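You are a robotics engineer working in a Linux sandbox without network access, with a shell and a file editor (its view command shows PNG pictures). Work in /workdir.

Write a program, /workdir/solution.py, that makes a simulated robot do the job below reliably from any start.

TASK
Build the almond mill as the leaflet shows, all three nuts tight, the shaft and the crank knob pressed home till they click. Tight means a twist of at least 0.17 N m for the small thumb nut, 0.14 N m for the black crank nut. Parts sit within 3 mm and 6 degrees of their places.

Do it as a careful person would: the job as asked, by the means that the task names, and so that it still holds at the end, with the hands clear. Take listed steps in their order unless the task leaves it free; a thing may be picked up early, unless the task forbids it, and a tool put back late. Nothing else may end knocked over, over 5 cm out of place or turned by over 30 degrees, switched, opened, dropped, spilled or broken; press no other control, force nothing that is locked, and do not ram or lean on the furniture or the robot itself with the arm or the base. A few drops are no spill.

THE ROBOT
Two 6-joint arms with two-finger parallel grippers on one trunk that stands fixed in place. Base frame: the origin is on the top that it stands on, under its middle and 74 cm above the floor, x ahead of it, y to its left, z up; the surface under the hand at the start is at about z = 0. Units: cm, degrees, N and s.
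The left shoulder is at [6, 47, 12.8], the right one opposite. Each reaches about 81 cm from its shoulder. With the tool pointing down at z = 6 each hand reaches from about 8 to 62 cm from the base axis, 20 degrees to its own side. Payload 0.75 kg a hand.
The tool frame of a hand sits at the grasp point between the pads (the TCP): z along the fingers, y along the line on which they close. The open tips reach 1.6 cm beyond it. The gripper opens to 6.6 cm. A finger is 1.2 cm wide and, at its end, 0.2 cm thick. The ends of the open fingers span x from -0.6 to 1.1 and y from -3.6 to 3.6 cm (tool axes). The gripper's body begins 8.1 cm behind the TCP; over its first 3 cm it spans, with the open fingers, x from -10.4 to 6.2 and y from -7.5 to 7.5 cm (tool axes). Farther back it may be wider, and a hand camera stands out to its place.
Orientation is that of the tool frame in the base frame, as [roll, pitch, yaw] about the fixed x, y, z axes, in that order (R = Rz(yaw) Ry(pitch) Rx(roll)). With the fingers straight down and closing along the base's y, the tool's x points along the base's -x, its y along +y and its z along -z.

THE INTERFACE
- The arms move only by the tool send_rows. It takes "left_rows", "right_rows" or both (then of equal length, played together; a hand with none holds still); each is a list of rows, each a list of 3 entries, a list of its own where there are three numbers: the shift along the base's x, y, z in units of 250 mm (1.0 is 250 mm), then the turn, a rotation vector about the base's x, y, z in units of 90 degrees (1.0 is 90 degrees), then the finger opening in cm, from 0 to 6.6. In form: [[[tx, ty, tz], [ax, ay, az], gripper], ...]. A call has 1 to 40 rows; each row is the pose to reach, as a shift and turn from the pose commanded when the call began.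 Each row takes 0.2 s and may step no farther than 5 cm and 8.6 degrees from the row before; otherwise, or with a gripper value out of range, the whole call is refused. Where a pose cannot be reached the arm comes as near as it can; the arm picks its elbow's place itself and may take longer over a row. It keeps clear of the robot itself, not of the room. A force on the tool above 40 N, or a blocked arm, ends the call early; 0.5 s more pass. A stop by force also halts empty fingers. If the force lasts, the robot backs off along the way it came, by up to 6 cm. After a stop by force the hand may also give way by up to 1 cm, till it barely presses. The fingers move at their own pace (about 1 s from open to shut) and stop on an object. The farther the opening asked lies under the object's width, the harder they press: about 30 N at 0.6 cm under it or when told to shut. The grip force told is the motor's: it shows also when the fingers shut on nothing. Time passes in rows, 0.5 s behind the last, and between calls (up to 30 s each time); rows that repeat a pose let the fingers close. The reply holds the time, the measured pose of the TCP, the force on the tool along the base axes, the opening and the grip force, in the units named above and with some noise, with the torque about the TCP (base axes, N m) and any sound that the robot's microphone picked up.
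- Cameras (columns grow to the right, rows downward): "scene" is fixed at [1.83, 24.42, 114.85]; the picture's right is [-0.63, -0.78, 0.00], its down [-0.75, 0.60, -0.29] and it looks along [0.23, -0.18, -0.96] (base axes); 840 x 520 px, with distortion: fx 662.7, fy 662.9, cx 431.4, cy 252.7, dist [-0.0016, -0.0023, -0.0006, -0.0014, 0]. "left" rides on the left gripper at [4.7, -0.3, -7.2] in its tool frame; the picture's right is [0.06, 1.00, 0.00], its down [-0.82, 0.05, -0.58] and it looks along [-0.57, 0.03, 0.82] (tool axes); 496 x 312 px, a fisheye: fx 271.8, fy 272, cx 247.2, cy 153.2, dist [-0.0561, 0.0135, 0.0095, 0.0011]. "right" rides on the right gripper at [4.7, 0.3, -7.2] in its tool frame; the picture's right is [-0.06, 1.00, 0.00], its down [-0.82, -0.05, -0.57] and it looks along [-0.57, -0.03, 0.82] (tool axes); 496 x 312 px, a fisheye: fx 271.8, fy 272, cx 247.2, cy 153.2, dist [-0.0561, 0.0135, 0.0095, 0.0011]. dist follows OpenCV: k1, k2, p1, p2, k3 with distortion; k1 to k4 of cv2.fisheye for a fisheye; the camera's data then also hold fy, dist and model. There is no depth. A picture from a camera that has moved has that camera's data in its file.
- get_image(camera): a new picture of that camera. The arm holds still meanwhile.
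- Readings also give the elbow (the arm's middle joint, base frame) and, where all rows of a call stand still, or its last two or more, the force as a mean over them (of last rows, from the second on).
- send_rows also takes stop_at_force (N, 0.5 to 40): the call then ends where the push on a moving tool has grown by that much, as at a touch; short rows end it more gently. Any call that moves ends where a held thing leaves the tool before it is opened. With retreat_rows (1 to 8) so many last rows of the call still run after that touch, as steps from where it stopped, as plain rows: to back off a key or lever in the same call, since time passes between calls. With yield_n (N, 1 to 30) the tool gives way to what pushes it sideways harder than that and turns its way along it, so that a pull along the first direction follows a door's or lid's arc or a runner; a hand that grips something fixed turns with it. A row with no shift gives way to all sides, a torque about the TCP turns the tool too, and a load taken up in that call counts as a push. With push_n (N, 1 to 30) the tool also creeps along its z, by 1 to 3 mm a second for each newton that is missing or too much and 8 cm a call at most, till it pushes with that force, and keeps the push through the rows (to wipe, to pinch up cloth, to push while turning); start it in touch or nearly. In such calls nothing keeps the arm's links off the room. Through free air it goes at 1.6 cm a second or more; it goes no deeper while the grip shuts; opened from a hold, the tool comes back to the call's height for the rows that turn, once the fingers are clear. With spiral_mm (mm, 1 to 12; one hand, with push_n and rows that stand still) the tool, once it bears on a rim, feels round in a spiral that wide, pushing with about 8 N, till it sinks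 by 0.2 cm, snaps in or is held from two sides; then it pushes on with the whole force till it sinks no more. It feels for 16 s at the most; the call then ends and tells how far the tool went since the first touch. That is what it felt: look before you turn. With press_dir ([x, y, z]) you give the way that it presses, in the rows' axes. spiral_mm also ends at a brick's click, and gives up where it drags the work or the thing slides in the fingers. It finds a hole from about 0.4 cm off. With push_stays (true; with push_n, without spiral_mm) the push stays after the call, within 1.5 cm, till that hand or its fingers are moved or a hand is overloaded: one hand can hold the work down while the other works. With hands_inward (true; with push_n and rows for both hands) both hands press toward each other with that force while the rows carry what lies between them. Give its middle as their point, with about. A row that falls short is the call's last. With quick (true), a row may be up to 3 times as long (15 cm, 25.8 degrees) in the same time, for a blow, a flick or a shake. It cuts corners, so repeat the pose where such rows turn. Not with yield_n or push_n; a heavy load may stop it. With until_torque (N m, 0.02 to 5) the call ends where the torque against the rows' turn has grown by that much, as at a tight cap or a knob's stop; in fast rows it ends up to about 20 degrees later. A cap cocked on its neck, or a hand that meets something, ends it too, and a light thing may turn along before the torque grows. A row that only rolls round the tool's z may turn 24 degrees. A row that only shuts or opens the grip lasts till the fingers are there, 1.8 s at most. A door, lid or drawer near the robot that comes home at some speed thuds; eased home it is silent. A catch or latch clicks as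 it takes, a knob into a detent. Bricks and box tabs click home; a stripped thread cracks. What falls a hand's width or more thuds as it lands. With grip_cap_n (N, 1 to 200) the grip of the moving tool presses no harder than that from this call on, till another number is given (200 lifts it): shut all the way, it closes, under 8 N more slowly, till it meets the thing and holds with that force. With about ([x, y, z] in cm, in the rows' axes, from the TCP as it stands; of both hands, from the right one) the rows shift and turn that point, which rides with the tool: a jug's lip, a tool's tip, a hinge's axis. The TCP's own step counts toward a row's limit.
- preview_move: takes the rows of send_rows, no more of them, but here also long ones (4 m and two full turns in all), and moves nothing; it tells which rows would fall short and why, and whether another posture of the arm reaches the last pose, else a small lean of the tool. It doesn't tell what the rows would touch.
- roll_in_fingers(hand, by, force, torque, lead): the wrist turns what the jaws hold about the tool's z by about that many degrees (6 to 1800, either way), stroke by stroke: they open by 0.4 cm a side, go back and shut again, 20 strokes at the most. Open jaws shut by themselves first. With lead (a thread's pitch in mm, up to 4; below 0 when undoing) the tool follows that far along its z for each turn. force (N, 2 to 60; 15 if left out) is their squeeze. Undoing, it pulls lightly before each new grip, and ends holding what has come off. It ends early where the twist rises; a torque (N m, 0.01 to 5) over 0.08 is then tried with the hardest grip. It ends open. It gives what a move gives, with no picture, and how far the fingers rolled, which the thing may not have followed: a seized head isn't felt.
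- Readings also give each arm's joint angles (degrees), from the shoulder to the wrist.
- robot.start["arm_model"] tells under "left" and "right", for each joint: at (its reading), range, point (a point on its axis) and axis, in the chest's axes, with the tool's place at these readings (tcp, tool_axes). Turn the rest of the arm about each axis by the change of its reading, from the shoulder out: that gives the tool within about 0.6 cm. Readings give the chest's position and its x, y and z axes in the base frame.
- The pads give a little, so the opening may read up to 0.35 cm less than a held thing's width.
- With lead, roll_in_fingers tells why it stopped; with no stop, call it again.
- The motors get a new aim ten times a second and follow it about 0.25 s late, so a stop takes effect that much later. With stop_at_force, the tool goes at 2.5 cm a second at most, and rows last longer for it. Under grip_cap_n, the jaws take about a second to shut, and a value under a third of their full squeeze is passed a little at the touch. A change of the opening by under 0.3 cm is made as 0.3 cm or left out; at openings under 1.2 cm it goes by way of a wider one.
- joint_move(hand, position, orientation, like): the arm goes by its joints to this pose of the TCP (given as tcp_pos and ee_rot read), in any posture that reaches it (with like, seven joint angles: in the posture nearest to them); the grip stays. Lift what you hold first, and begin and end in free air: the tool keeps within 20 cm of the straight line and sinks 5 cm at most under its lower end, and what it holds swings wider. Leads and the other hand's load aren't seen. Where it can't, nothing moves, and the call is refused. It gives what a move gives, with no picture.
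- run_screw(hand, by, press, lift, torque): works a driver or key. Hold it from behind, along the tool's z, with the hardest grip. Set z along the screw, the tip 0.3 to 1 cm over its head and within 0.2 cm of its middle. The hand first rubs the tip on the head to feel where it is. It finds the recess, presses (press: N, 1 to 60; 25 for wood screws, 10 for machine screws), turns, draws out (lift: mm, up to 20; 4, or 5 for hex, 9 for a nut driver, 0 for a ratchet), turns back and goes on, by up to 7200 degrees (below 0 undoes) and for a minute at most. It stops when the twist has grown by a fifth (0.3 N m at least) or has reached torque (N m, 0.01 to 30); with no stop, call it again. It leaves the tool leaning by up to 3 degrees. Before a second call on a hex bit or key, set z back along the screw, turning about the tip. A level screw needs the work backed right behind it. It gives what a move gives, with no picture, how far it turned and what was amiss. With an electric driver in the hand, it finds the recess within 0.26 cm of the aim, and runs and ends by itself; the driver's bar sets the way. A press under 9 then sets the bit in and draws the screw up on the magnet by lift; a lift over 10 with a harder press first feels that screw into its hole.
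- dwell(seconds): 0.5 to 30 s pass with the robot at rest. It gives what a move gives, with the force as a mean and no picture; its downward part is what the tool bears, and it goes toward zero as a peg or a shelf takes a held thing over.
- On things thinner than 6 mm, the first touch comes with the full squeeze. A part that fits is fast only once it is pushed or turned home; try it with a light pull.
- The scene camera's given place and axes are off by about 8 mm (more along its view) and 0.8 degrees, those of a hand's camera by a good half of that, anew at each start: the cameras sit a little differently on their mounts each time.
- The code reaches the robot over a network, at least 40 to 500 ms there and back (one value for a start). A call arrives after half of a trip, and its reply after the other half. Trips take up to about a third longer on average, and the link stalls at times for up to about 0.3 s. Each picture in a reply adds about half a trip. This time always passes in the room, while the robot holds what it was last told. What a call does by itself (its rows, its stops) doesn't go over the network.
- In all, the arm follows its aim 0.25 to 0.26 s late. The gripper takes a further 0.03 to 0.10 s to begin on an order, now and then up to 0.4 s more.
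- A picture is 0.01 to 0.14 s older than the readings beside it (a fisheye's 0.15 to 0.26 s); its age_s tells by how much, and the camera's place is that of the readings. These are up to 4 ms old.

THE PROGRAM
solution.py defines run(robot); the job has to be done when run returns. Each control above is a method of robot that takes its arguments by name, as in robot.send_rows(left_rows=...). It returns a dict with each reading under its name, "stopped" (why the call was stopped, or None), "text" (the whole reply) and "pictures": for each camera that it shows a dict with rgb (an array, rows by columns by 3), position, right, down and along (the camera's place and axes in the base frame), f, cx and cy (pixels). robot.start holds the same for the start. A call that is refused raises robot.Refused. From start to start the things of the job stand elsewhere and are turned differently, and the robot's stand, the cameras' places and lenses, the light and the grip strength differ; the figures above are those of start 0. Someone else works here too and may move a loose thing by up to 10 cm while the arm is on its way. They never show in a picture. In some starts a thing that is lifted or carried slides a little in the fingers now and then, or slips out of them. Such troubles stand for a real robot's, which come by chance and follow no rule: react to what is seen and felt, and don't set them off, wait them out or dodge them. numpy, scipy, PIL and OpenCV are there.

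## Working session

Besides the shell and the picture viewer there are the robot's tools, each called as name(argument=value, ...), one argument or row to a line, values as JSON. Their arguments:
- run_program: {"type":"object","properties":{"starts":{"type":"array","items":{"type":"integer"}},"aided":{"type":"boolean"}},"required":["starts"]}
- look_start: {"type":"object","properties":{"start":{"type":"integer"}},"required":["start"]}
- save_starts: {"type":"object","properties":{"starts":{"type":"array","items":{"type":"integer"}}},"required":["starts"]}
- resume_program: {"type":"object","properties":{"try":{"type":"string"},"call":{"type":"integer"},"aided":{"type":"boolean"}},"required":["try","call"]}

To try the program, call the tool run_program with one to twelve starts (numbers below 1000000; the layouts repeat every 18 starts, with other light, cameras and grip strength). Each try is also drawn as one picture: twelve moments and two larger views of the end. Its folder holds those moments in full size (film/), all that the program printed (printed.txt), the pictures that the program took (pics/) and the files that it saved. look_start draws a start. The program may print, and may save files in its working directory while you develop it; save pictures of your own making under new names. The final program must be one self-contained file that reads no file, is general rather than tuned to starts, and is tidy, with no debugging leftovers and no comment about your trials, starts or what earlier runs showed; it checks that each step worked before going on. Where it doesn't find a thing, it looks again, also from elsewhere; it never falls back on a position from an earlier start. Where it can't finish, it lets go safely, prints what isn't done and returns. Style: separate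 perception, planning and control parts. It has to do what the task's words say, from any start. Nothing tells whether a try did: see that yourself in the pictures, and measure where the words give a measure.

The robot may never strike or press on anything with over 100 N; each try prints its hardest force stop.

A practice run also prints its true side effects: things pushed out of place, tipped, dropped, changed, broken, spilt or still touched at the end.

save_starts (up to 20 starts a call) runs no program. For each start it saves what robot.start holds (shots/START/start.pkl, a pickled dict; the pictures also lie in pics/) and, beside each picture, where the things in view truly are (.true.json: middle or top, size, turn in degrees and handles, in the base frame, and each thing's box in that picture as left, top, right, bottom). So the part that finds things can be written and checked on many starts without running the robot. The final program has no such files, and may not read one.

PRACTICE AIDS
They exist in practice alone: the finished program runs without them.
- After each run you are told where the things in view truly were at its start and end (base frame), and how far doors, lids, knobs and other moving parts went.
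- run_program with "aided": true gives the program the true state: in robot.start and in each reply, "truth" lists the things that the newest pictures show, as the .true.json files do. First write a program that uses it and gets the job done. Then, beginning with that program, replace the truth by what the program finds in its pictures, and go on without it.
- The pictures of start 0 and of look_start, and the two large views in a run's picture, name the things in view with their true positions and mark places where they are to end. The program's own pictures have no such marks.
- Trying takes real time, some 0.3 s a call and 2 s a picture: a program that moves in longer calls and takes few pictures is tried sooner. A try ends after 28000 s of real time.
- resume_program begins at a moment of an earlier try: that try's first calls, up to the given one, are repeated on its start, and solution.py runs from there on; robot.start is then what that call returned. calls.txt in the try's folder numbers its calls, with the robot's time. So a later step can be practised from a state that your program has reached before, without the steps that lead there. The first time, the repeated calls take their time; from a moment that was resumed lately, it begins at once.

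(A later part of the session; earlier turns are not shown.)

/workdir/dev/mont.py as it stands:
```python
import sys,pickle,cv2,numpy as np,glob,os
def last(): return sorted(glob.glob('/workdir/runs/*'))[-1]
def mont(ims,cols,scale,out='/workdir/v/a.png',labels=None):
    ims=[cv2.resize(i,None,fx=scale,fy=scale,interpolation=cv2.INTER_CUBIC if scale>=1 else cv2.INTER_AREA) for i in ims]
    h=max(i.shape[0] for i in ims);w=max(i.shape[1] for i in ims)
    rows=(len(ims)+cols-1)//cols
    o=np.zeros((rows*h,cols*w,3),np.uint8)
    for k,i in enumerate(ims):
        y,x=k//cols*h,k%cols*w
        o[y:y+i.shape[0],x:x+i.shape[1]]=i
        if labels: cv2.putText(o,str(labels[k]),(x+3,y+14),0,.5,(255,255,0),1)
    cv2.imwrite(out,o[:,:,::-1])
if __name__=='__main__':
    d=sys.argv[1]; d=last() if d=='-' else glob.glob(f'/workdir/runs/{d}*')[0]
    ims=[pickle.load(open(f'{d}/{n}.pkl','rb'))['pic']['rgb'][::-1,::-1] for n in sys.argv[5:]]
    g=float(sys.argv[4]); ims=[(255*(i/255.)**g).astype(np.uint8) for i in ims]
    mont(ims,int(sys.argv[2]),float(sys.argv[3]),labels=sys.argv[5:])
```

```bash
cd /workdir/dev; cat src/50_job.py; cat load.py
```

```text
# ======================================================================================
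# THE JOB
# ======================================================================================

# Tool poses whose pictures cover the table and, between them, turn every joint.
SURVEY = {
    "left": [(33, 20, 30, 70, 20, 0), (16, 23, 29, 50, 40, 20), (16, 14, 21, 10, 10, -10),
             (23, 7, 26, 0, 40, -10), (38, 4, 23, -50, -10, 10), (42, 37, 25, 30, 20, -20),
             (26, 40, 28, 10, 20, -20), (32, 41, 26, -110, 30, -10), (39, 36, 29, -180, 40, -30),
             (34, 11, 30, 170, 30, 0)],
    "right": [(37, -11, 30, 170, 20, -10), (38, -22, 25, -180, 40, 20), (22, -23, 25, 90, 30, -10),
              (23, 3, 20, 40, -20, 0), (19, -26, 22, 0, 40, 10), (36, -23, 29, -30, 20, 20),
              (44, -19, 27, -50, 10, 20), (19, -12, 22, -90, 20, -30)]}
LARGE = [BASE, DECK, DRAWER, FULL_RACK, HOPPER]
SMALL = [FULL_HOLDER, PEG, THUMB_NUT, THUMB_NUT, CONE, RING, WORM, BRIDGE, BUSH, CRANK, SPACER,
         CRANK_NUT, KNOB]
LOOKALIKES = [(THUMB_NUT, BUSH), (CONE, CRANK_NUT)]
SURE = 0.5
# Where to try a part that did not go in at once, in cm along the tool's x and y.
TAPS = [(0, 0), (0.08, 0), (-0.08, 0), (0, 0.07), (0, -0.07), (0.16, 0), (-0.16, 0), (0.09, 0.08),
        (-0.09, -0.08), (0.09, -0.08), (-0.09, 0.08), (0, 0.15), (0, -0.15)]


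class Scout:
    """Finds the things on the table, and finds them again when they are not where they were."""

    def __init__(self, hands, things):
        self.hands, self.things = hands, things
        self.screens = []

    def survey(self):
        arms = self.hands.arms
        self.things += [Thing(MAST, shift())]
        self.things += [Thing(STAND, shift(*arm.kinematics.shoulder[:2])) for arm in arms.values()]
        views = {hand: [self.hands.travel(hand, station(*pose)).look() for pose in SURVEY[hand]]
                 for hand in HANDS}
        calibrator = Calibrator({hand: arm.calibration for hand, arm in arms.items()}, views)
        self.screens = find_leaflet(calibrator.feature_points())
        self.things += self.screens
        table = TableMap(calibrator.views, self.screens)
        found = recognise(table, LARGE, self.things)
        found += recognise(table, SMALL, self.things + found)
        calibrator.level(found)
        self.things += [Thing(kind, thing.pose @ place) for thing in found
                        for kind, place in CONTENTS.get(thing.kind, [(thing.kind, shift())])]
        self.hands.planner.clutter = Clutter(calibrator.views, self.things)
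        for hand, arm in arms.items(): log('cal', hand, arm.calibration.joints, arm.calibration.mount)  #D
        for thing in self.things: log('thing', thing.kind.name, show(thing.kind, thing.pose))  #D
        log('MISSING', [k.name for k in LARGE + SMALL if not any(t.kind is k for t in found)], len(found))  #D

    def look_at(self, point, distance, count):
        """Views of a point from different sides."""
        views = []
        for _ in range(count):
            hand, tool = self.hands.planner.vantage(
                HANDS, point, distance,
                lambda tool: sum(max(0, tool[:3, 0] @ view.tool[:3, 0] + 0.3) for view in views))
            if hand is not None:
                views.append(self.hands.travel(hand, tool).look())
        return views

    def seek(self, kind, places):
        """Looks for a thing round some places, and then over the whole table."""
        sweep = [(x, y) for y in (45, 22, 0, -22) for x in (12, 32, 52)]
        for x, y in [*places, *sweep]:
            views = self.look_at((x, y, 0), 22, 2)
            if views:
                table = TableMap(views, self.screens, ((x - 20, x + 20), (y - 20, y + 20)))
                for thing in recognise(table, [kind], self.things, least=0.68):
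                    self.things.append(thing)
                    log('FOUND', kind.name, show(kind, thing.pose), truth(kind, thing.pose))  #D
                    return thing
        raise GiveUp(f"the {kind.name} cannot be found")


class Builder:
    """Takes the steps of the leaflet one by one, and checks each."""

    def __init__(self, robot):
        self.link, self.things = Link(robot), []
        self.hands = Hands(self.link, self.things)
        self.planner = self.hands.planner
        self.scout = Scout(self.hands, self.things)
        self.mill, self.lost_at, self.done = {}, [], []

    def build(self):
        self.scout.survey()
        self.study_base()
        self.go_on()

    def go_on(self):
        for step in LEAFLET[len(self.done):]:
            checkpoint(self)  #D
            self.take(step)
            self.done.append(step)

    def others(self, thing):
        return bodies_near(self.things, thing.pose, thing)

    def loose(self, kind):
        things = [thing for thing in self.things if thing.kind is kind and not thing.fitted]
        return things or [self.scout.seek(kind, self.lost_at)]

    def study_base(self):
        """Measures the base from near, where its grooves tell its back from its front."""
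        base = self.mill[BASE] = self.loose(BASE)[0]
        views = self.scout.look_at(apply(base.pose, (0, 0, 5)), 13, 2)
        fits = [locate(views, BASE.shape, base.pose @ turn_z(yaw), 0.8, 2, self.others(base), 0.1)
                for yaw in (0, 180)]
        base.pose, base.fitted = max(fits, key=lambda fit: fit.support).pose, True
        log('BASE', [round(f.support, 3) for f in fits], show(BASE, base.pose), truth(BASE))  #D

    def take(self, step):
        for _ in range(5):
            try:
                return self.fit(step)
            except Setback as setback:
                log('SETBACK', setback)  #D
                reason = setback
                self.let_go()
        raise GiveUp(str(reason))

    def let_go(self):
        for hand in list(self.hands.away):
            arm = self.hands.arms[hand]
            if arm.ordered_opening == 0 and arm.opening > 0.15:
                raise GiveUp("holding")
            arm.set_opening(arm.opening + 1)
            arm.move(self.planner.within_reach(hand, raised(arm.tool, 5)))

    def goal(self, step):
        return self.mill[step.guide].pose @ step.seat

    def fit(self, step):
        for _ in range(3):
            (choice, spot), thing = min(
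                ((self.planner.delivery(thing, self.goal(step), step.rise + 2.5), thing)
                 for thing in self.loose(step.kind)), key=lambda plan: plan[0][0].cost)
            log('=====', step.kind.name, choice.hand, 'cost %.1f' % choice.cost, 'tilt', choice.tilt, 'spot', spot is not None and spot[:2, 3])  #D
            if not np.isfinite(choice.cost):
                raise GiveUp(f"the {step.kind.name} or its place is out of reach")
            hold = self.pick(thing, choice)
            if spot is None:
                return self.mount(hold, step)
            self.set_down(hold, spot)
        raise Setback(f"the {step.kind.name} could not be brought within reach")

    def lose(self, thing, *places):
        self.things.remove(thing)
        self.lost_at = [place[:2, 3] for place in (*places, thing.pose)]
        raise Setback(f"the {thing.kind.name} is not where it should be")

    def pick(self, thing, choice):
        kind, grip, others = thing.kind, choice.grip, self.others(thing)
        held = inverse(choice.tool) @ thing.pose
        above = 4.5 + max(0, kind.shape.height - grip.point[2] - 2)
        arm = self.hands.travel(choice.hand, raised(choice.tool, above))
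        view = arm.look()
        fit = locate([view], *thing.body, 1.2, 5 * bool(kind.period), others)
        log('SEEN', kind.name, 'sup %.2f' % fit.support, (fit.pose - thing.pose)[:3, 3], show(kind, fit.pose), truth(kind, fit.pose)); mark(view, kind, fit.pose)  #D
        for other in [k for pair in LOOKALIKES if kind in pair for k in pair if k is not kind]: log('RIVAL', other.name, '%.2f' % locate([view], other.shape, fit.pose, .3, 0, others).support)  #D
        if fit.support < SURE:
            self.lose(thing)
        thing.pose = fit.pose
        arm.set_opening(grip.opening)
        come_over(arm, held, thing.pose, 0, 0.06)
        arm.set_opening(0, grip_cap_n=200)
        arm.stay(1, touching=True)
        view = arm.look()
        fit = locate([view], *thing.body, 0.3, 2 * bool(kind.period), others)
        free = refine([view], kind.shape, fit.pose, (.3, .3, .3, .05, .05, 3 * bool(kind.period)), others)  #D
        log('GRIPPED', kind.name, 'w', arm.opening, 'sup %.2f' % fit.support, fit.count, 'd', (inverse(view.tool) @ fit.pose - held)[:3, 3], 'yaw %.1f' % rotation_between(view.tool @ held, fit.pose)[2], 'free %.2f' % free.support, (inverse(view.tool) @ free.pose - held)[:3, 3]); mark(view, kind, fit.pose)  #D
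        if fit.support < SURE - 0.1 or not -0.45 < arm.opening - grip.width < 0.3:
            arm.set_opening(grip.opening)
            self.lose(thing)
        hold = Hold(arm, thing, grip, inverse(view.tool) @ fit.pose)
        arm.inch(hold.pose, thing.pose, -3.5)
        return hold

    def check_hold(self, hold):
        """Looks at what the fingers hold, and allows for its having slid."""
        arm, shape = hold.arm, hold.thing.kind.shape
        view = arm.look()
        slides = np.outer(np.arange(0, 1.5, 0.04), -view.tool[2, :3])
        (_, slid), = search([view], shape, [hold.pose], slides, carried=True)
        pivot = inverse(slid) @ shift(*PAD)
        fit = refine([view], shape, slid, (0.2, 0.1, 0.1, 2, 4, 2), pivot=pivot, reach=6, carried=True)
        log('HELD', hold.thing.kind.name, 'w', arm.opening, 'sup %.2f' % fit.support, fit.count, 'slid', (slid - hold.pose)[:3, 3], 'd', (fit.pose - slid)[:3, 3], rotation_between(slid, fit.pose), show(hold.thing.kind, view.tool @ slid), truth(hold.thing.kind, view.tool @ slid)); mark(view, hold.thing.kind, view.tool @ slid)  #D
        if fit.support < SURE - 0.15:
            self.lose(hold.thing, arm.tool)
        if norm(slid[:3, 3] - hold.pose[:3, 3]) > 0.1:
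            hold.pose = slid
        return view

    def carry(self, hold, goal, rise):
        """Takes a held thing above a goal; tells the turn, among those alike, that it will have."""
        arm, thing = hold.arm, hold.thing
        _, tool = self.planner.best_turn(arm.hand, thing.kind, goal, inverse(hold.pose),
                                         hold.grip.width + 0.8, rise + 2, [thing])
        self.hands.travel(arm.hand, raised(tool, rise + 3), hold)
        return inverse(goal) @ tool @ hold.pose

    def release(self, hold, pose):
        arm = hold.arm
        hold.thing.pose = pose
        arm.set_opening(hold.grip.width + 0.9)
        arm.inch(hold.pose, pose, -2.5)
        arm.ordered_opening = WIDEST
        arm.move(self.planner.within_reach(arm.hand, raised(arm.tool, 3)), rest=3)

    def set_down(self, hold, spot):
        spot = spot @ self.carry(hold, spot, 0)
        self.check_hold(hold)
        come_over(hold.arm, hold.pose, spot, 0.2, 0.3)
        lower(hold.arm, hold.pose, spot, 0, firmness=0.12)
        self.release(hold, spot)

    def track(self, view, guide, extra=()):
        """Measures anew where the mill stands, and the part of it that guides the next."""
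        frame = self.mill.get(DECK, self.mill[BASE])
        fit = locate([view], *frame.body, 0.5, 2, [*self.others(frame), *extra], lift=0.003, lean=0.003)
        log('TRACK', frame.kind.name, 'sup %.2f' % fit.support, fit.count, (fit.pose - frame.pose)[:3, 3], '%.2f' % rotation_between(frame.pose, fit.pose)[2], show(frame.kind, fit.pose), truth(frame.kind)); mark(view, frame.kind, fit.pose)  #D
        if fit.support > SURE:
            moved = fit.pose @ inverse(frame.pose)
            for thing in self.things:
                if thing.fitted:
                    thing.pose = moved @ thing.pose
        if guide is not frame and guide.kind is not BASE:
            freedom = (0.003, 0.003, 0.003, 1, 1, 0) if guide.kind is SHAFT else (0.1, 0.1, 0.003, 0, 0, 3)
            fit = refine([view], *guide.body, freedom, [*self.others(guide), *extra], reach=7)
            log('GUIDE', guide.kind.name, 'sup %.2f' % fit.support, fit.count, rotation_between(guide.pose, fit.pose), show(guide.kind, fit.pose), truth(guide.kind)); mark(view, guide.kind, fit.pose)  #D
            if fit.support > SURE:
                guide.pose = fit.pose

    def sight(self, hold, step):
        view = self.check_hold(hold)
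        hold.thing.pose = view.tool @ hold.pose
        self.track(view, self.mill[step.guide])

    def insert(self, hold, step):
        """Feels a held part into its place; tells its pose there."""
        arm = hold.arm
        turn = self.carry(hold, self.goal(step), step.rise)
        self.sight(hold, step)
        if step.rise > step.entry + 1:
            arm.move(self.goal(step) @ turn @ shift(z=step.entry + 2.5) @ inverse(hold.pose), rest=2)
            self.sight(hold, step)
        seated = 0.8 if step.torque else 0.4
        for x, y in TAPS:
            sideways = arm.tool[:3, 1]
            goal = shift(*(y * sideways + x * np.cross(UP, sideways))) @ self.goal(step) @ turn
            come_over(arm, hold.pose, goal, step.entry + 0.25, 0.025)
            height = lower(arm, hold.pose, goal, step.entry)
            log('TAP', step.kind.name, (x, y), 'h %.2f' % height, 'entry %.2f' % step.entry, arm.offset(hold.pose, goal))  #D
            for _ in range(3):
                if seated < height < step.entry - 0.4:
                    jiggle(arm, 0.35)
                    height = lower(arm, hold.pose, goal, step.entry)
                    log('JIG', step.kind.name, 'h %.2f' % height, arm.offset(hold.pose, goal))  #D
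            if height < seated:
                return self.goal(step) @ turn
            mark(arm.look(), step.kind, arm.tool @ hold.pose); log('STUCK', truth(step.kind, goal))  #D
            arm.inch(hold.pose, goal, height - step.entry - 1.2)
        raise Setback(f"the {step.kind.name} does not go in")

    def mount(self, hold, step):
        arm, thing = hold.arm, hold.thing
        pose = self.insert(hold, step)
        if step.clicks:
            log('PRESS', press(arm, 28))
        if step.torque:
            arm.set_opening(hold.grip.width + 1.1)
            log('SCREW', screw(arm, hold.grip.width, step.torque))
        self.release(hold, pose)
        view = arm.look()
        self.track(view, self.mill[step.guide])
        fit = refine([view], thing.kind.shape, self.goal(step), (0.3, 0.3, 0.3, 3, 3, 3 * bool(thing.kind.period)), self.others(thing), reach=8)
        log('PLACED', thing.kind.name, 'sup %.2f' % fit.support, fit.count, (inverse(self.goal(step)) @ fit.pose)[:3, 3], rotation_between(self.goal(step), fit.pose), show(thing.kind, self.goal(step)), truth(thing.kind, fit.pose)); mark(view, thing.kind, fit.pose)  #D
        thing.pose, thing.fitted, self.mill[thing.kind] = self.goal(step), True, thing


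def run(robot):
    builder = Builder(robot)
    try:
        resume(builder) or builder.build()
    except GiveUp as reason:
        log('GIVEUP', reason)  #D
        print(f"Not done: {reason}.")
import os
os.environ.setdefault('OMP_NUM_THREADS','1')
import glob,pickle,sys,time,json
exec(compile(''.join(open(f).read() for f in sorted(glob.glob('/workdir/dev/src/*.py'))),'/workdir/dev/all.py','exec'))
open('/workdir/dev/all.py','w').write(''.join(open(f).read() for f in sorted(glob.glob('/workdir/dev/src/*.py'))))
from mont import mont
np.set_printoptions(precision=2,suppress=True,linewidth=170)
ST=pickle.load(open('/workdir/shots/0/start.pkl','rb'))
KIN={h:Kinematics(ST['arm_model'][h],np.array([0,0,12.8])) for h in HANDS}
def rundir(d): return sorted(glob.glob('/workdir/runs/*'))[-1] if d=='-' else glob.glob(f'/workdir/runs/{d}_*')[0]
def oldview(run,name,cal=None):
    d=pickle.load(open(f'{rundir(run)}/{name}.pkl','rb'));h=d['cam']
    if h=='scene': return View(d['pic'],Calibration())
    q=KIN[h].angles(d[h+'_joint angles'])
    v=View(d['pic'],cal[h] if cal else Calibration(KIN[h]),q,make_pose(d[h+'_tcp_pos'],KIN[h].forward(q)[:3,:3]),d[h+'_gripper_width']);v.hand=h;v.name=name
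    return v
def overlay(v,items,z=3,crop=None,gamma=.6,others=(),pad=12,size=None):
    im=(255*(v.rgb/255.)**gamma).astype(np.uint8);P=[]
    for sh,T in items: P.append(outline(v,sh,T,[o for o in list(items)+list(others) if o[1] is not T],spacing=3).pixels)
    x0=y0=0
    if crop is not None:
        a=v.project(apply(items[crop][1],items[crop][0].hull));c=(a.min(0)+a.max(0))/2;r=min((a.max(0)-a.min(0)).max()/2+pad,156)
        x0,y0=np.clip(c-r,0,v.size-2*r).astype(int);im=im[y0:y0+int(2*r),x0:x0+int(2*r)]
        if size: z=size/im.shape[0]
    im=cv2.resize(im,None,fx=z,fy=z,interpolation=cv2.INTER_CUBIC)
    for p,col in zip(P,itertools.cycle([(255,0,0),(0,255,255),(255,0,255),(0,0,255)])):
        for u in p: cv2.circle(im,tuple(np.rint(((u-(x0,y0)+.5)*z-.5)*8).astype(int).tolist()),5,col,-1,cv2.LINE_AA,3)
    return im[::-1,::-1] if v.fisheye else im
def view(run,n):
    pic,j,m,sg,a,tr=pickle.load(open(f'{rundir(run)}/v{n}.pkl','rb'))
    h=None if sg is None else 'left' if sg<0 else 'right'
    v=View(pic,Calibration(KIN.get(h),j,m),*a);v.truth=tr;v.hand=h;v.n=n;return v
def views(run): return [view(run,n) for n in sorted(int(os.path.basename(f)[1:-4]) for f in glob.glob(rundir(run)+'/v*.pkl'))]
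def rundir(d): return sorted(glob.glob('/workdir/runs/*'))[-1] if d=='-' else f'/workdir/runs/{d}' if '_' in d else glob.glob(f'/workdir/runs/{d}_*')[0]
KINDS={k.name:k for k in list(globals().values()) if isinstance(k,Kind)}
def true_pose(t):
    k=KINDS[t['name']];return upright(t['centre'],t['yaw'])@shift(*-(np.array((0,-.8,2.35)) if k is DRAWER else k.shape.middle))
def truths(V):
    D={(t['name'],tuple(t['centre'])):t for v in V for t in v.truth if t['name'] in KINDS};out=[]
    for t in D.values():
        P=true_pose(t);k=KINDS[t['name']];P[2,3]=.4 if k in(PANEL,SHAFT) else 0;out.append(Thing(k,P))
    return out
def survey(run):
    V=views(run);cal={h:Calibration(KIN[h],*c) for h,c in pickle.load(open(rundir(run)+'/cal.pkl','rb')).items()}
    for v in V:
        if v.hand: v.calibrate(cal[v.hand])
    return V,cal
def dots(im,u,col=(255,0,0),z=1,r=1):
    im=np.ascontiguousarray(im)
    for p in u: cv2.circle(im,tuple(np.rint(((p+.5)*z-.5)*8).astype(int).tolist()),int(8*r),col,-1,cv2.LINE_AA,3)
    return im
```

run_program(
  starts=[1,2],
  aided=true,
)

```text
start 1: the program ran to its end; ended at 955 s after 595 calls; force stops 0; side effects: mill panel1 is still touched; picture: runs/024_start1/film.png
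truly, at the start (base frame, cm): mill base middle [27.8, 12.8, 4.5], turned -75.0 degrees; side panel middle [40.6, 26.5, 2.9], turned -90.0 degrees; side panel middle [44.6, 26.5, 2.9], turned -90.0 degrees; side panel middle [48.6, 26.5, 2.9], turned -90.0 degrees; meal drawer middle [24.4, 35.3, 2.4], turned 2.0 degrees; green deck plate middle [45.1, 49.9, 1.1], turned -162.0 degrees; cone burr middle [11.3, 8.7, 1.1], turned -105.0 degrees; ring burr middle [20.5, -3.9, 1.1], turned -61.0 degrees; feed worm middle [31.2, -16.0, 1.1], turned -91.0 degrees; copper hopper middle [54.1, -21.6, 2.4], turned 99.0 degrees; black bridge middle [39.8, -8.1, 0.7], turned 112.0 degrees; brass bush middle [47.4, 11.1, 0.8], turned 48.0 degrees; mill crank middle [24.0, -15.9, 1.1], turned -75.0 degrees; copper spacer middle [42.0, 13.3, 0.4], turned -62.0 degrees; small thumb nut middle [33.6, 27.7, 0.8], turned 126.0 degrees; small thumb nut middle [7.9, 15.0, 0.8], turned 90.0 degrees
truly, at the end (base frame, cm): mill base middle [27.8, 12.8, 4.5], turned -75.0 degrees; side panel middle [39.8, 16.0, 1.4], turned 15.0 degrees; side panel middle [30.2, 7.6, 11.3], turned 20.0 degrees; side panel middle [48.6, 26.5, 2.9], turned -90.0 degrees; meal drawer middle [24.4, 35.3, 2.4], turned 2.0 degrees; green deck plate middle [45.1, 49.9, 1.1], turned -162.0 degrees; cone burr middle [11.3, 8.7, 1.1], turned -105.0 degrees; ring burr middle [20.5, -3.9, 1.1], turned -61.0 degrees; feed worm middle [31.2, -16.0, 1.1], turned -91.0 degrees; copper hopper middle [54.1, -21.6, 2.4], turned 99.0 degrees; black bridge middle [39.8, -8.1, 0.7], turned 112.0 degrees; brass bush middle [47.4, 11.1, 0.8], turned 48.0 degrees; mill crank middle [24.0, -15.9, 1.1], turned -75.0 degrees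; copper spacer middle [42.0, 13.3, 0.4], turned -62.0 degrees; small thumb nut middle [33.6, 27.7, 0.8], turned 126.0 degrees; small thumb nut middle [7.9, 15.0, 0.8], turned 90.0 degrees
Not done: holding.

start 2: the program ran to its end; ended at 688 s after 406 calls; force stops 0; side effects: mill panel2 is still touched; picture: runs/024_start2/film.png
truly, at the start (base frame, cm): mill base middle [34.6, 10.0, 4.5], turned -90.0 degrees; side panel middle [40.6, 26.5, 2.9], turned -90.0 degrees; side panel middle [44.6, 26.5, 2.9], turned -90.0 degrees; side panel middle [48.6, 26.5, 2.9], turned -90.0 degrees; meal drawer middle [17.4, 17.6, 2.4], turned -96.0 degrees; green deck plate middle [30.9, 42.5, 1.1], turned 41.0 degrees; cone burr middle [62.0, -15.7, 1.1], turned -97.0 degrees; ring burr middle [35.7, -13.4, 1.1], turned -131.0 degrees; feed worm middle [29.8, 28.2, 1.1], turned 140.0 degrees; copper hopper middle [45.5, -16.4, 2.4], turned -90.0 degrees; black bridge middle [23.9, -7.5, 0.7], turned 97.0 degrees; brass bush middle [39.8, -4.4, 0.8], turned -18.0 degrees; mill crank middle [14.8, -19.8, 1.1], turned 49.0 degrees; copper spacer middle [9.9, 8.4, 0.4], turned 90.0 degrees; small thumb nut middle [47.1, 10.3, 0.8], turned 16.0 degrees; small thumb nut middle [47.5, 37.6, 0.8], turned -22.0 degrees
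truly, at the end (base frame, cm): mill base middle [34.6, 10.0, 4.5], turned -90.0 degrees; side panel middle [39.9, 10.0, 4.1], turned -90.0 degrees; side panel middle [34.7, 4.6, 4.1], turned 0.0 degrees; side panel middle [34.1, 14.2, 9.5], turned 1.0 degrees; meal drawer middle [17.4, 17.6, 2.4], turned -96.0 degrees; green deck plate middle [30.9, 42.5, 1.1], turned 41.0 degrees; cone burr middle [62.0, -15.7, 1.1], turned -97.0 degrees; ring burr middle [35.7, -13.4, 1.1], turned -131.0 degrees; feed worm middle [29.8, 28.2, 1.1], turned 140.0 degrees; copper hopper middle [45.5, -16.4, 2.4], turned -90.0 degrees; black bridge middle [23.9, -7.5, 0.7], turned 97.0 degrees; brass bush middle [39.8, -4.4, 0.8], turned -18.0 degrees; mill crank middle [14.8, -19.8, 1.1], turned 49.0 degrees; copper spacer middle [9.9, 8.4, 0.4], turned 90.0 degrees; small thumb nut middle [47.5, 37.6, 0.8], turned -22.0 degrees; mill shaft middle [47.6, -3.5, 6.1], turned -90.0 degrees
Not done: holding.
```

```bash
cd /workdir/runs/024_start2; grep -v '^\[[0-9]*\]    \.' log.txt | grep -v ' over \| lower ' | cut -c1-230 | head -80
```

```text
[40] cal left [ 1.06  0.   -0.37 -1.79  2.11 -0.99] [ 0.3  -0.04 -0.61 -0.45 -0.13  0.24]
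[40] cal right [ 1.57  0.17  0.07 -3.49 -1.32  1.48] [ 0.18 -0.1  -0.65 -0.42  0.29  0.14]
[40] thing robot's mast [ 0.  0. 30.] yaw 0.0 tilt 0.0
[40] thing arm's stand [ 6.02 47.    9.  ] yaw 0.0 tilt 0.0
[40] thing arm's stand [  6.02 -47.     9.  ] yaw 0.0 tilt 0.0
[40] thing leaflet [57.83 13.7  10.91] yaw 89.0 tilt 119.9
[40] thing mill base [34.39 10.06  4.65] yaw -89.5 tilt 0.1
[40] thing green deck plate [30.43 42.53  1.2 ] yaw -138.9 tilt 0.0
[40] thing meal drawer [17.14 17.54  2.39] yaw -95.1 tilt 0.0
[40] thing panel rack [44.27 26.65  0.78] yaw 90.4 tilt 0.0
[40] thing side panel [48.27 26.68  2.98] yaw 90.4 tilt 0.0
[40] thing side panel [44.27 26.65  2.98] yaw 90.4 tilt 0.0
[40] thing side panel [40.27 26.62  2.98] yaw 90.4 tilt 0.0
[40] thing copper hopper [ 45.57 -16.22   2.42] yaw -0.0 tilt 0.0
[40] thing shaft holder [47.54 -3.34  1.32] yaw -0.0 tilt 0.0
[40] thing mill shaft [47.54 -3.34  6.17] yaw -0.0 tilt 0.0
[40] thing peg rest [ 29.11 -10.47   0.57] yaw 0.0 tilt 0.0
[40] thing small thumb nut [46.85 10.51  0.77] yaw 0.0 tilt 0.0
[40] thing small thumb nut [47.09 37.83  0.77] yaw 0.0 tilt 0.0
[40] thing cone burr [ 61.98 -15.37   1.06] yaw -0.0 tilt 0.0
[40] thing ring burr [ 35.7  -13.34   1.14] yaw -0.0 tilt 0.0
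[40] thing feed worm [29.47 28.16  1.14] yaw 0.0 tilt 0.0
[40] thing black bridge [23.86 -7.47  0.63] yaw 97.5 tilt 0.0
[40] thing brass bush [39.71 -4.3   0.76] yaw 0.0 tilt 0.0
[40] thing mill crank [ 14.86 -20.     1.1 ] yaw 49.4 tilt 0.0
[40] thing copper spacer [9.7  8.22 0.41] yaw 0.0 tilt 0.0
[40] thing black crank nut [19.49 27.01  0.76] yaw -0.0 tilt 0.0
[40] thing crank knob [10.59 27.31  1.82] yaw -0.0 tilt 0.0
[40] MISSING [] 18
[45] BASE [0.715, 0.682] [34.4  10.08  4.58] yaw -89.6 tilt 0.1 ([34.6, 10.0, 4.5], -90.0, 0)
[45] CHECKPOINT 0 cpu 35 06:03:07
[45] ===== side panel left cost 0.3 tilt 0 spot False
[47] SEEN side panel sup 0.83 [-0.03  0.16  0.  ] [40.24 26.78  2.98] yaw 90.3 tilt 0.0 ([40.6, 26.5, 2.9], -90.0, 0)
[54] GRIPPED side panel w 0.7 sup 0.80 153 d [-0.01 -0.    0.02] yaw 0.1 free 0.80 [ 0.02 -0.    0.01]
[57] HELD side panel w 0.7 sup 0.85 152 slid [-0.    0.    0.16] d [-0.12  0.01  0.01] [-0.23 -0.94  0.06] [39.6  10.06 11.94] yaw 89.9 tilt 0.4 ([39.8, 9.9, 12.1], -91.0, 0)
[57] TRACK mill base sup 0.77 326 [-0.01  0.06 -0.  ] 0.19 [34.38 10.14  4.58] yaw -89.4 tilt 0.1 ([34.6, 10.0, 4.5], -90.0, 0)
[67] TAP side panel (0, 0) h 4.83 entry 5.00 [-0.14 -0.08  4.83 -0.22]
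[68] STUCK ([40.0, 9.8, 9.0], -90.0, 0)
[82] TAP side panel (0.08, 0) h 4.74 entry 5.00 [-0.22 -0.11  4.74  0.19]
[83] STUCK ([40.0, 9.8, 8.9], -90.0, 1)
[94] TAP side panel (-0.08, 0) h 5.07 entry 5.00 [-0.04 -0.09  5.07 -0.11]
[95] STUCK ([40.0, 9.9, 9.2], -90.0, 1)
[107] TAP side panel (0, 0.07) h 4.91 entry 5.00 [-0.19 -0.15  4.91 -0.02]
[108] STUCK ([40.1, 9.8, 9.1], -90.0, 1)
[131] TAP side panel (0, -0.07) h -0.14 entry 5.00 [ 0.   -0.09 -0.14  0.02]
[135] TRACK mill base sup 0.83 532 [-0.01 -0.01  0.  ] -0.33 [34.37 10.13  4.58] yaw -89.8 tilt 0.1 ([34.6, 10.0, 4.5], -90.0, 0)
[135] PLACED side panel sup 0.90 112 [-0.17 -0.02  0.43] [-2.38 -0.25  0.08] [39.67 10.15  4.08] yaw -89.8 tilt 0.1 ([39.9, 10.0, 4.1], -90.0, 0)
[135] CHECKPOINT 1 cpu 37 06:04:29
[135] ===== side panel left cost 0.3 tilt 0 spot False
[137] SEEN side panel sup 0.82 [0.   0.18 0.01] [44.27 26.83  2.99] yaw 90.4 tilt 0.0 ([44.6, 26.5, 2.9], -90.0, 0)
[144] GRIPPED side panel w 0.7 sup 0.81 155 d [ 0.04 -0.02 -0.03] yaw -0.1 free 0.82 [-0.02 -0.02  0.01]
[147] HELD side panel w 0.7 sup 0.89 157 slid [0.   0.   0.04] d [-0.22  0.01  0.09] [-0.03  2.06 -0.15] [34.23  4.65 12.27] yaw 180.0 tilt 0.1 ([34.6, 4.6, 12.3], 0.0, 0)
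[147] TRACK mill base sup 0.83 369 [-0.04 -0.09  0.  ] 0.27 [34.34 10.04  4.58] yaw -89.5 tilt 0.1 ([34.6, 10.0, 4.5], -90.0, 0)
[170] TAP side panel (0, 0) h 0.02 entry 5.00 [ 0.02  0.08  0.02 -0.15]
[174] TRACK mill base sup 0.78 501 [-0.01  0.01  0.  ] -0.17 [34.33 10.06  4.58] yaw -89.6 tilt 0.1 ([34.6, 10.0, 4.5], -90.0, 0)
[174] PLACED side panel sup 0.91 119 [-0.11 -0.03  0.36] [ 0.37 -0.91  0.08] [34.36  4.76  4.07] yaw 0.4 tilt 0.1 ([34.7, 4.6, 4.1], 0.0, 0)
[174] CHECKPOINT 2 cpu 37 06:05:15
[174] ===== side panel left cost 0.3 tilt 0 spot False
[176] SEEN side panel sup 0.78 [-0.    0.2   0.01] [48.26 26.88  2.99] yaw 90.4 tilt 0.0 ([48.6, 26.5, 2.9], -90.0, 0)
[188] GRIPPED side panel w 0.7 sup 0.80 160 d [-0.01 -0.01 -0.37] yaw 0.0 free 0.80 [-0.01 -0.01 -0.37]
[191] HELD side panel w 0.7 sup 0.87 185 slid [-0.    0.    0.04] d [-0.12  0.04  0.07] [-0.57  2.13  0.03] [34.2  15.17 12.28] yaw 179.8 tilt 0.4 ([34.6, 15.1, 12.3], -1.0, 0)
[191] TRACK mill base sup 0.68 215 [-0.03 -0.13  0.  ] 0.98 [34.29  9.92  4.58] yaw -88.7 tilt 0.1 ([34.6, 10.0, 4.5], -90.0, 0)
[202] TAP side panel (0, 0) h 4.96 entry 5.00 [0.06 0.03 4.96 0.15]
[203] STUCK ([34.6, 15.1, 9.0], 1.0, 1)
[214] TAP side panel (0.08, 0) h 5.02 entry 5.00 [-0.15  0.1   5.02  0.02]
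[215] STUCK ([34.6, 15.1, 9.1], 1.0, 1)
[224] TAP side panel (-0.08, 0) h 4.84 entry 5.00 [-0.16  0.04  4.84  0.03]
[225] STUCK ([34.8, 15.1, 8.9], 1.0, 2)
[236] TAP side panel (0, 0.07) h 5.00 entry 5.00 [-0.15  0.11  5.    0.36]
[237] STUCK ([34.7, 15.1, 9.1], 1.0, 3)
[246] TAP side panel (0, -0.07) h 4.72 entry 5.00 [-0.04 -0.03  4.72 -0.05]
[247] STUCK ([34.6, 15.1, 8.8], 1.0, 4)
[260] TAP side panel (0.16, 0) h 4.66 entry 5.00 [-0.21  0.06  4.66  0.28]
[261] STUCK ([34.6, 15.1, 8.7], 1.0, 5)
[275] TAP side panel (-0.16, 0) h 4.58 entry 5.00 [-0.21  0.    4.58  0.03]
[278] JIG side panel h 3.53 [-0.25 -0.14  3.53  0.92]
[280] JIG side panel h 2.94 [-0.14 -0.11  2.94  1.15]
[282] JIG side panel h 2.30 [-0.06 -0.13  2.3   1.34]
[283] STUCK ([34.7, 15.3, 6.4], 1.0, 5)
[298] TAP side panel (0.09, 0.08) h 4.57 entry 5.00 [ 0.01  0.18  4.57 -0.14]
```

View /workdir/runs/024_start2/film.png

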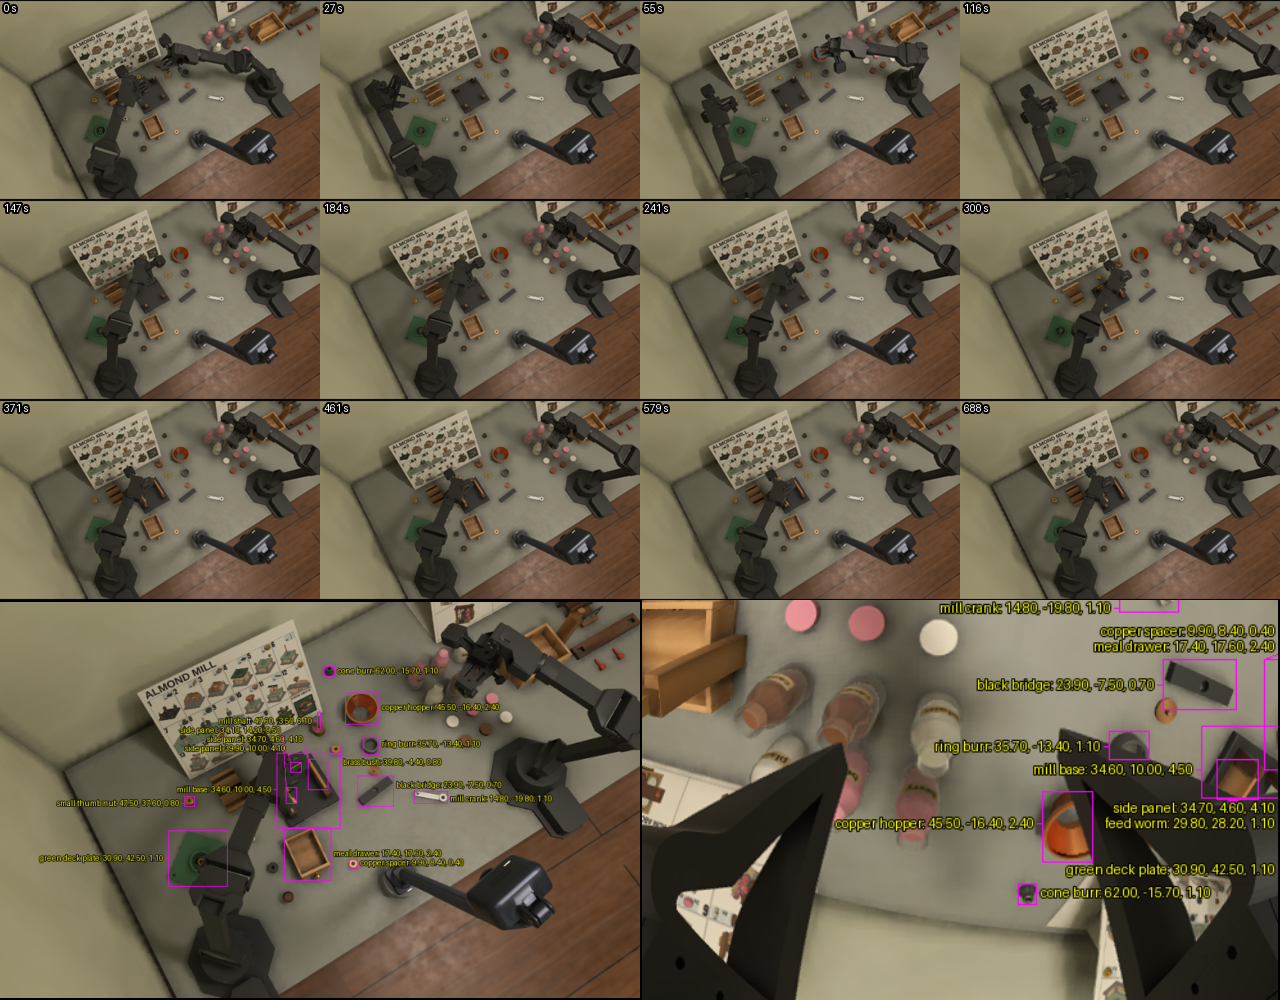

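```bash
cd /workdir/runs/024_start2; awk -F'[][]' '$2>=45 && $2<=136' log.txt | grep -v '^\[[0-9]*\]    \.' | cut -c1-130
```

```text
[45] BASE [0.715, 0.682] [34.4  10.08  4.58] yaw -89.6 tilt 0.1 ([34.6, 10.0, 4.5], -90.0, 0)
[45] CHECKPOINT 0 cpu 35 06:03:07
[45] ===== side panel left cost 0.3 tilt 0 spot False
[47] SEEN side panel sup 0.83 [-0.03  0.16  0.  ] [40.24 26.78  2.98] yaw 90.3 tilt 0.0 ([40.6, 26.5, 2.9], -90.0, 0)
[49]   over [-0.07 -0.06  0.98  0.27]
[50]   over [-0.03  0.    0.17 -0.23]
[51]   over [-0.02 -0.01  0.05 -0.03]
[54] GRIPPED side panel w 0.7 sup 0.80 153 d [-0.01 -0.    0.02] yaw 0.1 free 0.80 [ 0.02 -0.    0.01]
[57] HELD side panel w 0.7 sup 0.85 152 slid [-0.    0.    0.16] d [-0.12  0.01  0.01] [-0.23 -0.94  0.06] [39.6  10.06 11.94] yaw
[57] TRACK mill base sup 0.77 326 [-0.01  0.06 -0.  ] 0.19 [34.38 10.14  4.58] yaw -89.4 tilt 0.1 ([34.6, 10.0, 4.5], -90.0, 0)
[58]   over [0.02 0.02 0.61 0.06]
[59]   over [ 0.14 -0.08  0.02  0.13]
[60]   over [-0.05  0.03 -0.13  0.19]
[61]   over [ 0.21  0.23 -0.32 -0.12]
[62]   over [-0.02 -0.04 -0.35  0.06]
[63]   over [-0.03 -0.03 -0.36  0.06]
[64]   over [-0.01 -0.02 -0.36  0.06]
[65]   lower [-0.04 -0.05  4.87  0.06] lag 0.11 [ 1.5 -3.   2.1]
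[66]   lower [-0.08 -0.06  4.84 -0.12] lag 0.23 [-0.5 -0.3  1.2]
[67]   lower [-0.14 -0.08  4.83 -0.22] lag 0.35 [ 2.2 -1.2  4. ]
[67] TAP side panel (0, 0) h 4.83 entry 5.00 [-0.14 -0.08  4.83 -0.22]
[68] STUCK ([40.0, 9.8, 9.0], -90.0, 0)
[69]   over [-0.03 -0.05  0.4  -0.25]
[70]   over [-0.09 -0.02  0.14  0.06]
[71]   over [-0.09 -0.02  0.14  0.06]
[72]   over [-0.06 -0.03 -0.1   0.06]
[73]   over [ 0.27  0.1  -0.08  0.02]
[74]   over [ 0.1   0.07 -0.06 -0.15]
[75]   over [-0.18 -0.05 -0.04  0.08]
[77]   lower [-0.22 -0.13  5.14  0.08] lag 0.07 [ 4.6 -5.6  3.1]
[78]   lower [-0.24 -0.14  5.04  0.08] lag 0.10 [ 3.8 -4.   2. ]
[79]   lower [-0.29 -0.18  5.01  0.08] lag 0.20 [ 3.  -4.   2.5]
[80]   lower [-0.25 -0.1   4.83  0.09] lag 0.16 [ 0.8 -3.2  2.5]
[81]   lower [-0.26 -0.1   4.78  0.09] lag 0.25 [ 3.9 -4.2  5.1]
[82]   lower [-0.22 -0.11  4.74  0.19] lag 0.35 [ 3.8 -3.8  8.1]
[82] TAP side panel (0.08, 0) h 4.74 entry 5.00 [-0.22 -0.11  4.74  0.19]
[83] STUCK ([40.0, 9.8, 8.9], -90.0, 1)
[84]   over [ 0.02 -0.15  0.41 -0.04]
[85]   over [-0.06 -0.04  0.09  0.1 ]
[86]   over [ 0.09  0.17  0.08 -0.09]
[87]   over [-0.11 -0.07  0.09 -0.1 ]
[88]   over [ 0.12 -0.08  0.07  0.26]
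[89]   over [-0.09  0.    0.06  0.02]
[90]   over [ 0.09 -0.   -0.01 -0.12]
[92]   lower [-0.05  0.05  5.22 -0.07] lag 0.14 [-1.5  0.3  0.6]
[93]   lower [-0.   -0.03  5.1  -0.11] lag 0.15 [ 3.  -4.1  1.9]
[94]   lower [-0.04 -0.09  5.07 -0.11] lag 0.25 [ 0.6 -0.8  3. ]
[94] TAP side panel (-0.08, 0) h 5.07 entry 5.00 [-0.04 -0.09  5.07 -0.11]
[95] STUCK ([40.0, 9.9, 9.2], -90.0, 1)
[96]   over [-0.06 -0.02  0.8  -0.13]
[97]   over [-0.07 -0.02 -0.1   0.18]
[98]   over [ 0.18  0.11 -0.14 -0.14]
[99]   over [ 0.17  0.11 -0.13  0.16]
[100]   over [-0.16 -0.   -0.12 -0.1 ]
[101]   over [-0.   -0.11 -0.14  0.15]
[102]   over [ 0.16  0.09 -0.13  0.05]
[104]   lower [-0.19 -0.13  5.03 -0.02] lag 0.03 [ 3.4 -4.4  2.2]
[105]   lower [-0.18 -0.13  4.93 -0.02] lag 0.07 [ 6.5 -5.9  4.7]
[106]   lower [-0.17 -0.13  4.92 -0.02] lag 0.19 [ 2.4 -3.4  4.4]
[107]   lower [-0.19 -0.15  4.91 -0.02] lag 0.32 [ 2.2 -1.4  5. ]
[107] TAP side panel (0, 0.07) h 4.91 entry 5.00 [-0.19 -0.15  4.91 -0.02]
[108] STUCK ([40.1, 9.8, 9.1], -90.0, 1)
[109]   over [-0.12 -0.12  0.4  -0.01]
[110]   over [-0.14 -0.16  0.34 -0.01]
[111]   over [0.01 0.01 0.03 0.1 ]
[112]   lower [-0.02 -0.01  5.27  0.1 ] lag 0.12 [ 3.  -2.4  1.9]
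[113]   lower [-0.04 -0.03  5.11  0.1 ] lag 0.10 [ 2.8 -4.   2.7]
[114]   lower [-0.03 -0.01  4.9   0.11] lag 0.02 [ 3.7 -3.5  2.3]
[115]   lower [-0.02 -0.    4.8   0.11] lag 0.06 [ 0.3 -1.   2.2]
[116]   lower [-0.01 -0.04  4.74  0.11] lag 0.14 [ 2.4 -3.2  3.1]
[117]   lower [-0.04 -0.05  4.64  0.11] lag 0.17 [ 2.3 -3.4  1.8]
[118]   lower [-0.04 -0.04  4.46  0.11] lag 0.13 [ 2.5 -2.6  1.9]
[119]   lower [-0.06 -0.06  4.43  0.11] lag 0.23 [0.6 0.1 2.3]
[120]   lower [-0.02 -0.04  4.2   0.11] lag 0.14 [ 2.3 -2.8  2.3]
[121]   lower [ 0.02 -0.06  4.02  0.11] lag 0.09 [ 1.6 -1.7  2.7]
[122]   lower [-0.06 -0.08  3.43  0.12] lag 0.10 [ 1.  -1.5  3.3]
[123]   lower [-0.05 -0.07  2.69  0.13] lag 0.00 [ 0.9 -1.   3.2]
[124]   lower [-0.02 -0.1   2.01  0.01] lag 0.00 [ 0.8 -1.3  3. ]
[125]   lower [-0.02 -0.1   1.36  0.01] lag 0.00 [ 1.9 -1.5  2.2]
[126]   lower [ 0.03 -0.09  0.67  0.02] lag 0.00 [ 1.4 -1.2  3. ]
[127]   lower [ 0.03 -0.07  0.35  0.02] lag 0.00 [ 2.3 -0.3  2.7]
[128]   lower [ 0.01 -0.11  0.11  0.02] lag 0.00 [ 1.7 -0.7  2.1]
[129]   lower [ 0.02 -0.07 -0.12  0.02] lag 0.00 [ 2.2 -1.6  3.1]
[130]   lower [ 0.02 -0.07 -0.13  0.02] lag 0.13 [0.  0.5 5.2]
[131]   lower [ 0.   -0.09 -0.14  0.02] lag 0.25 [ 0.5 -0.4  7.6]
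[131] TAP side panel (0, -0.07) h -0.14 entry 5.00 [ 0.   -0.09 -0.14  0.02]
[135] TRACK mill base sup 0.83 532 [-0.01 -0.01  0.  ] -0.33 [34.37 10.13  4.58] yaw -89.8 tilt 0.1 ([34.6, 10.0, 4.5], -90.0, 0)
[135] PLACED side panel sup 0.90 112 [-0.17 -0.02  0.43] [-2.38 -0.25  0.08] [39.67 10.15  4.08] yaw -89.8 tilt 0.1 ([39.9, 10.0, 
[135] CHECKPOINT 1 cpu 37 06:04:29
[135] ===== side panel left cost 0.3 tilt 0 spot False
```

```bash
cd /workdir/runs/024_start1; grep -v '^\[[0-9]*\]    \.' log.txt | grep -v ' over \| lower \| thing ' | cut -c1-200 | head -70
```

```text
[40] cal left [0.82 0.25 0.08 0.59 0.84 0.04] [ 0.35 -0.11 -0.71 -0.73  0.1  -0.31]
[40] cal right [ 0.55 -0.03 -0.13  1.7  -3.06 -2.72] [-0.44  0.26 -0.68 -0.02 -0.45 -0.23]
[40] MISSING [] 18
[45] BASE [0.801, 0.77] [27.94 13.29  4.5 ] yaw -73.7 tilt 0.1 ([27.8, 12.8, 4.5], -75.0, 0)
[45] CHECKPOINT 0 cpu 34 06:02:58
[45] ===== side panel left cost 0.2 tilt 0 spot False
[47] SEEN side panel sup 0.86 [0.03 0.81 0.01] [40.58 27.99  2.67] yaw 90.9 tilt 0.0 ([40.6, 26.5, 2.9], -90.0, 0)
[55] GRIPPED side panel w 0.67 sup 0.77 154 d [ 0.15  0.01 -0.06] yaw 0.2 free 0.76 [ 0.17  0.01 -0.08]
[58] HELD side panel w 0.67 sup 0.83 148 slid [0.  0.  0.2] d [-0.03 -0.    0.03] [ 0.06 -1.66  0.18] [33.02 14.84 11.74] yaw 106.1 tilt 0.3 ([33.0, 13.3, 12.0], -75.0, 0)
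[58] TRACK mill base sup 0.82 323 [-0.08  0.04 -0.  ] 0.45 [27.86 13.33  4.5 ] yaw -73.2 tilt 0.1 ([27.8, 12.8, 4.5], -75.0, 0)
[76] TAP side panel (0, 0) h 1.07 entry 5.00 [-0.1   0.19  1.07 -0.08]
[78] JIG side panel h 1.01 [-0.26  0.13  1.01  0.1 ]
[80] JIG side panel h 0.94 [-0.5   0.03  0.94  0.35]
[82] JIG side panel h 0.87 [-0.66 -0.08  0.87  0.51]
[83] STUCK ([33.3, 12.8, 6.8], -73.0, 64)
[104] TAP side panel (0.08, 0) h 0.95 entry 5.00 [-0.23 -0.11  0.95 -0.11]
[106] JIG side panel h 0.92 [-0.49 -0.05  0.92  0.11]
[108] JIG side panel h 0.87 [-0.64 -0.    0.87  0.05]
[110] JIG side panel h 0.81 [-0.87  0.04  0.81 -0.23]
[111] STUCK ([33.1, 12.6, 6.8], -77.0, 66)
[130] TAP side panel (-0.08, 0) h 0.87 entry 5.00 [-0.11 -0.14  0.87  0.25]
[132] JIG side panel h 0.86 [-0.35 -0.08  0.86  0.48]
[134] JIG side panel h 0.82 [-0.55 -0.03  0.82  0.45]
[136] JIG side panel h 0.79 [-0.8  -0.01  0.79  0.43]
[137] STUCK ([33.1, 12.6, 6.8], -78.0, 67)
[152] TAP side panel (0, 0.07) h 0.85 entry 5.00 [-0.2  -0.05  0.85 -0.01]
[154] JIG side panel h 0.78 [-0.46 -0.25  0.78  0.56]
[156] JIG side panel h 0.76 [-0.72 -0.49  0.76  0.59]
[158] JIG side panel h 0.71 [-0.97 -0.58  0.71  0.72]
[159] STUCK ([33.8, 12.7, 6.8], -77.0, 69)
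[180] TAP side panel (0, -0.07) h 0.79 entry 5.00 [-0.09 -0.05  0.79 -0.08]
[182] JIG side panel h 0.75 [-0.4  -0.12  0.75  0.64]
[184] JIG side panel h 0.72 [-0.68 -0.12  0.72  0.86]
[186] JIG side panel h 0.70 [-0.87 -0.09  0.7   1.05]
[187] STUCK ([33.3, 12.6, 6.8], -73.0, 69)
[207] TAP side panel (0.16, 0) h 0.74 entry 5.00 [-0.17 -0.12  0.74 -0.31]
[209] JIG side panel h 0.72 [-0.49 -0.04  0.72 -0.18]
[211] JIG side panel h 0.72 [-0.73  0.03  0.72  0.3 ]
[213] JIG side panel h 0.73 [-1.    0.04  0.73  0.36]
[214] STUCK ([33.1, 12.5, 6.8], -76.0, 68)
[234] TAP side panel (-0.16, 0) h 0.73 entry 5.00 [-0.21 -0.15  0.73 -0.03]
[236] JIG side panel h 0.72 [-0.37 -0.09  0.72  0.03]
[238] JIG side panel h 0.72 [-0.62 -0.1   0.72  0.01]
[240] JIG side panel h 0.70 [-0.69 -0.29  0.7   0.4 ]
[241] STUCK ([33.5, 12.6, 6.8], -76.0, 69)
[257] TAP side panel (0.09, 0.08) h 0.72 entry 5.00 [-0.15 -0.09  0.72  0.03]
[259] JIG side panel h 0.68 [-0.4  -0.23  0.68  0.52]
[261] JIG side panel h 0.67 [-0.65 -0.41  0.67  0.4 ]
[263] JIG side panel h 0.63 [-0.98 -0.54  0.63  0.48]
[264] STUCK ([33.7, 12.8, 6.8], -77.0, 71)
[287] TAP side panel (-0.09, -0.08) h 0.67 entry 5.00 [-0.21 -0.1   0.67 -0.24]
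[289] JIG side panel h 0.62 [-0.55 -0.07  0.62 -0.04]
[292] JIG side panel h 0.57 [-0.89 -0.04  0.57 -0.05]
[295] JIG side panel h 0.54 [-1.16 -0.18  0.54  0.13]
[296] STUCK ([33.3, 12.3, 6.7], -78.0, 73)
[319] TAP side panel (0.09, -0.08) h 0.59 entry 5.00 [-0.24 -0.14  0.59  0.11]
[322] JIG side panel h 0.59 [-0.4  -0.35  0.59  0.24]
[325] JIG side panel h 0.52 [-0.57 -0.54  0.52  0.48]
[328] JIG side panel h 0.49 [-0.74 -0.59  0.49  0.57]
[329] STUCK ([33.5, 13.0, 6.7], -80.0, 75)
[350] TAP side panel (-0.09, 0.08) h 0.51 entry 5.00 [-0.29 -0.1   0.51 -0.1 ]
[353] JIG side panel h 0.42 [-0.55 -0.29  0.42  0.43]
[356] JIG side panel h 0.29 [-0.73 -0.45  0.29  0.58]
[360] TRACK mill base sup 0.65 426 [0.13 0.   0.  ] -0.29 [27.99 13.33  4.5 ] yaw -73.5 tilt 0.1 ([27.8, 12.8, 4.5], -75.0, 0)
[360] PLACED side panel sup 0.21 100 [-0.05 -0.01 -0.15] [-0.25  0.2   0.87] [33.07 14.84  3.99] yaw -73.5 tilt 0.1 ([33.4, 14.0, 6.3], -167.0, 90)
[360] CHECKPOINT 1 cpu 37 06:09:50
[360] ===== side panel left cost 0.3 tilt 0 spot False
[362] SEEN side panel sup 0.81 [0.04 1.08 0.01] [44.59 28.32  2.67] yaw 91.0 tilt 0.0 ([44.6, 26.5, 2.9], -90.0, 0)
[371] GRIPPED side panel w 0.67 sup 0.72 156 d [-0.08  0.   -0.12] yaw -0.2 free 0.72 [-0.13  0.   -0.07]
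[374] HELD side panel w 0.67 sup 0.74 195 slid [0.  0.  0.2] d [-0.05  0.18 -0.04] [-2.09  2.38  0.04] [29.61  8.27 11.8 ] yaw -163.4 tilt 0.3 ([30.2, 8.0, 12.1], 16.0, 1)
```

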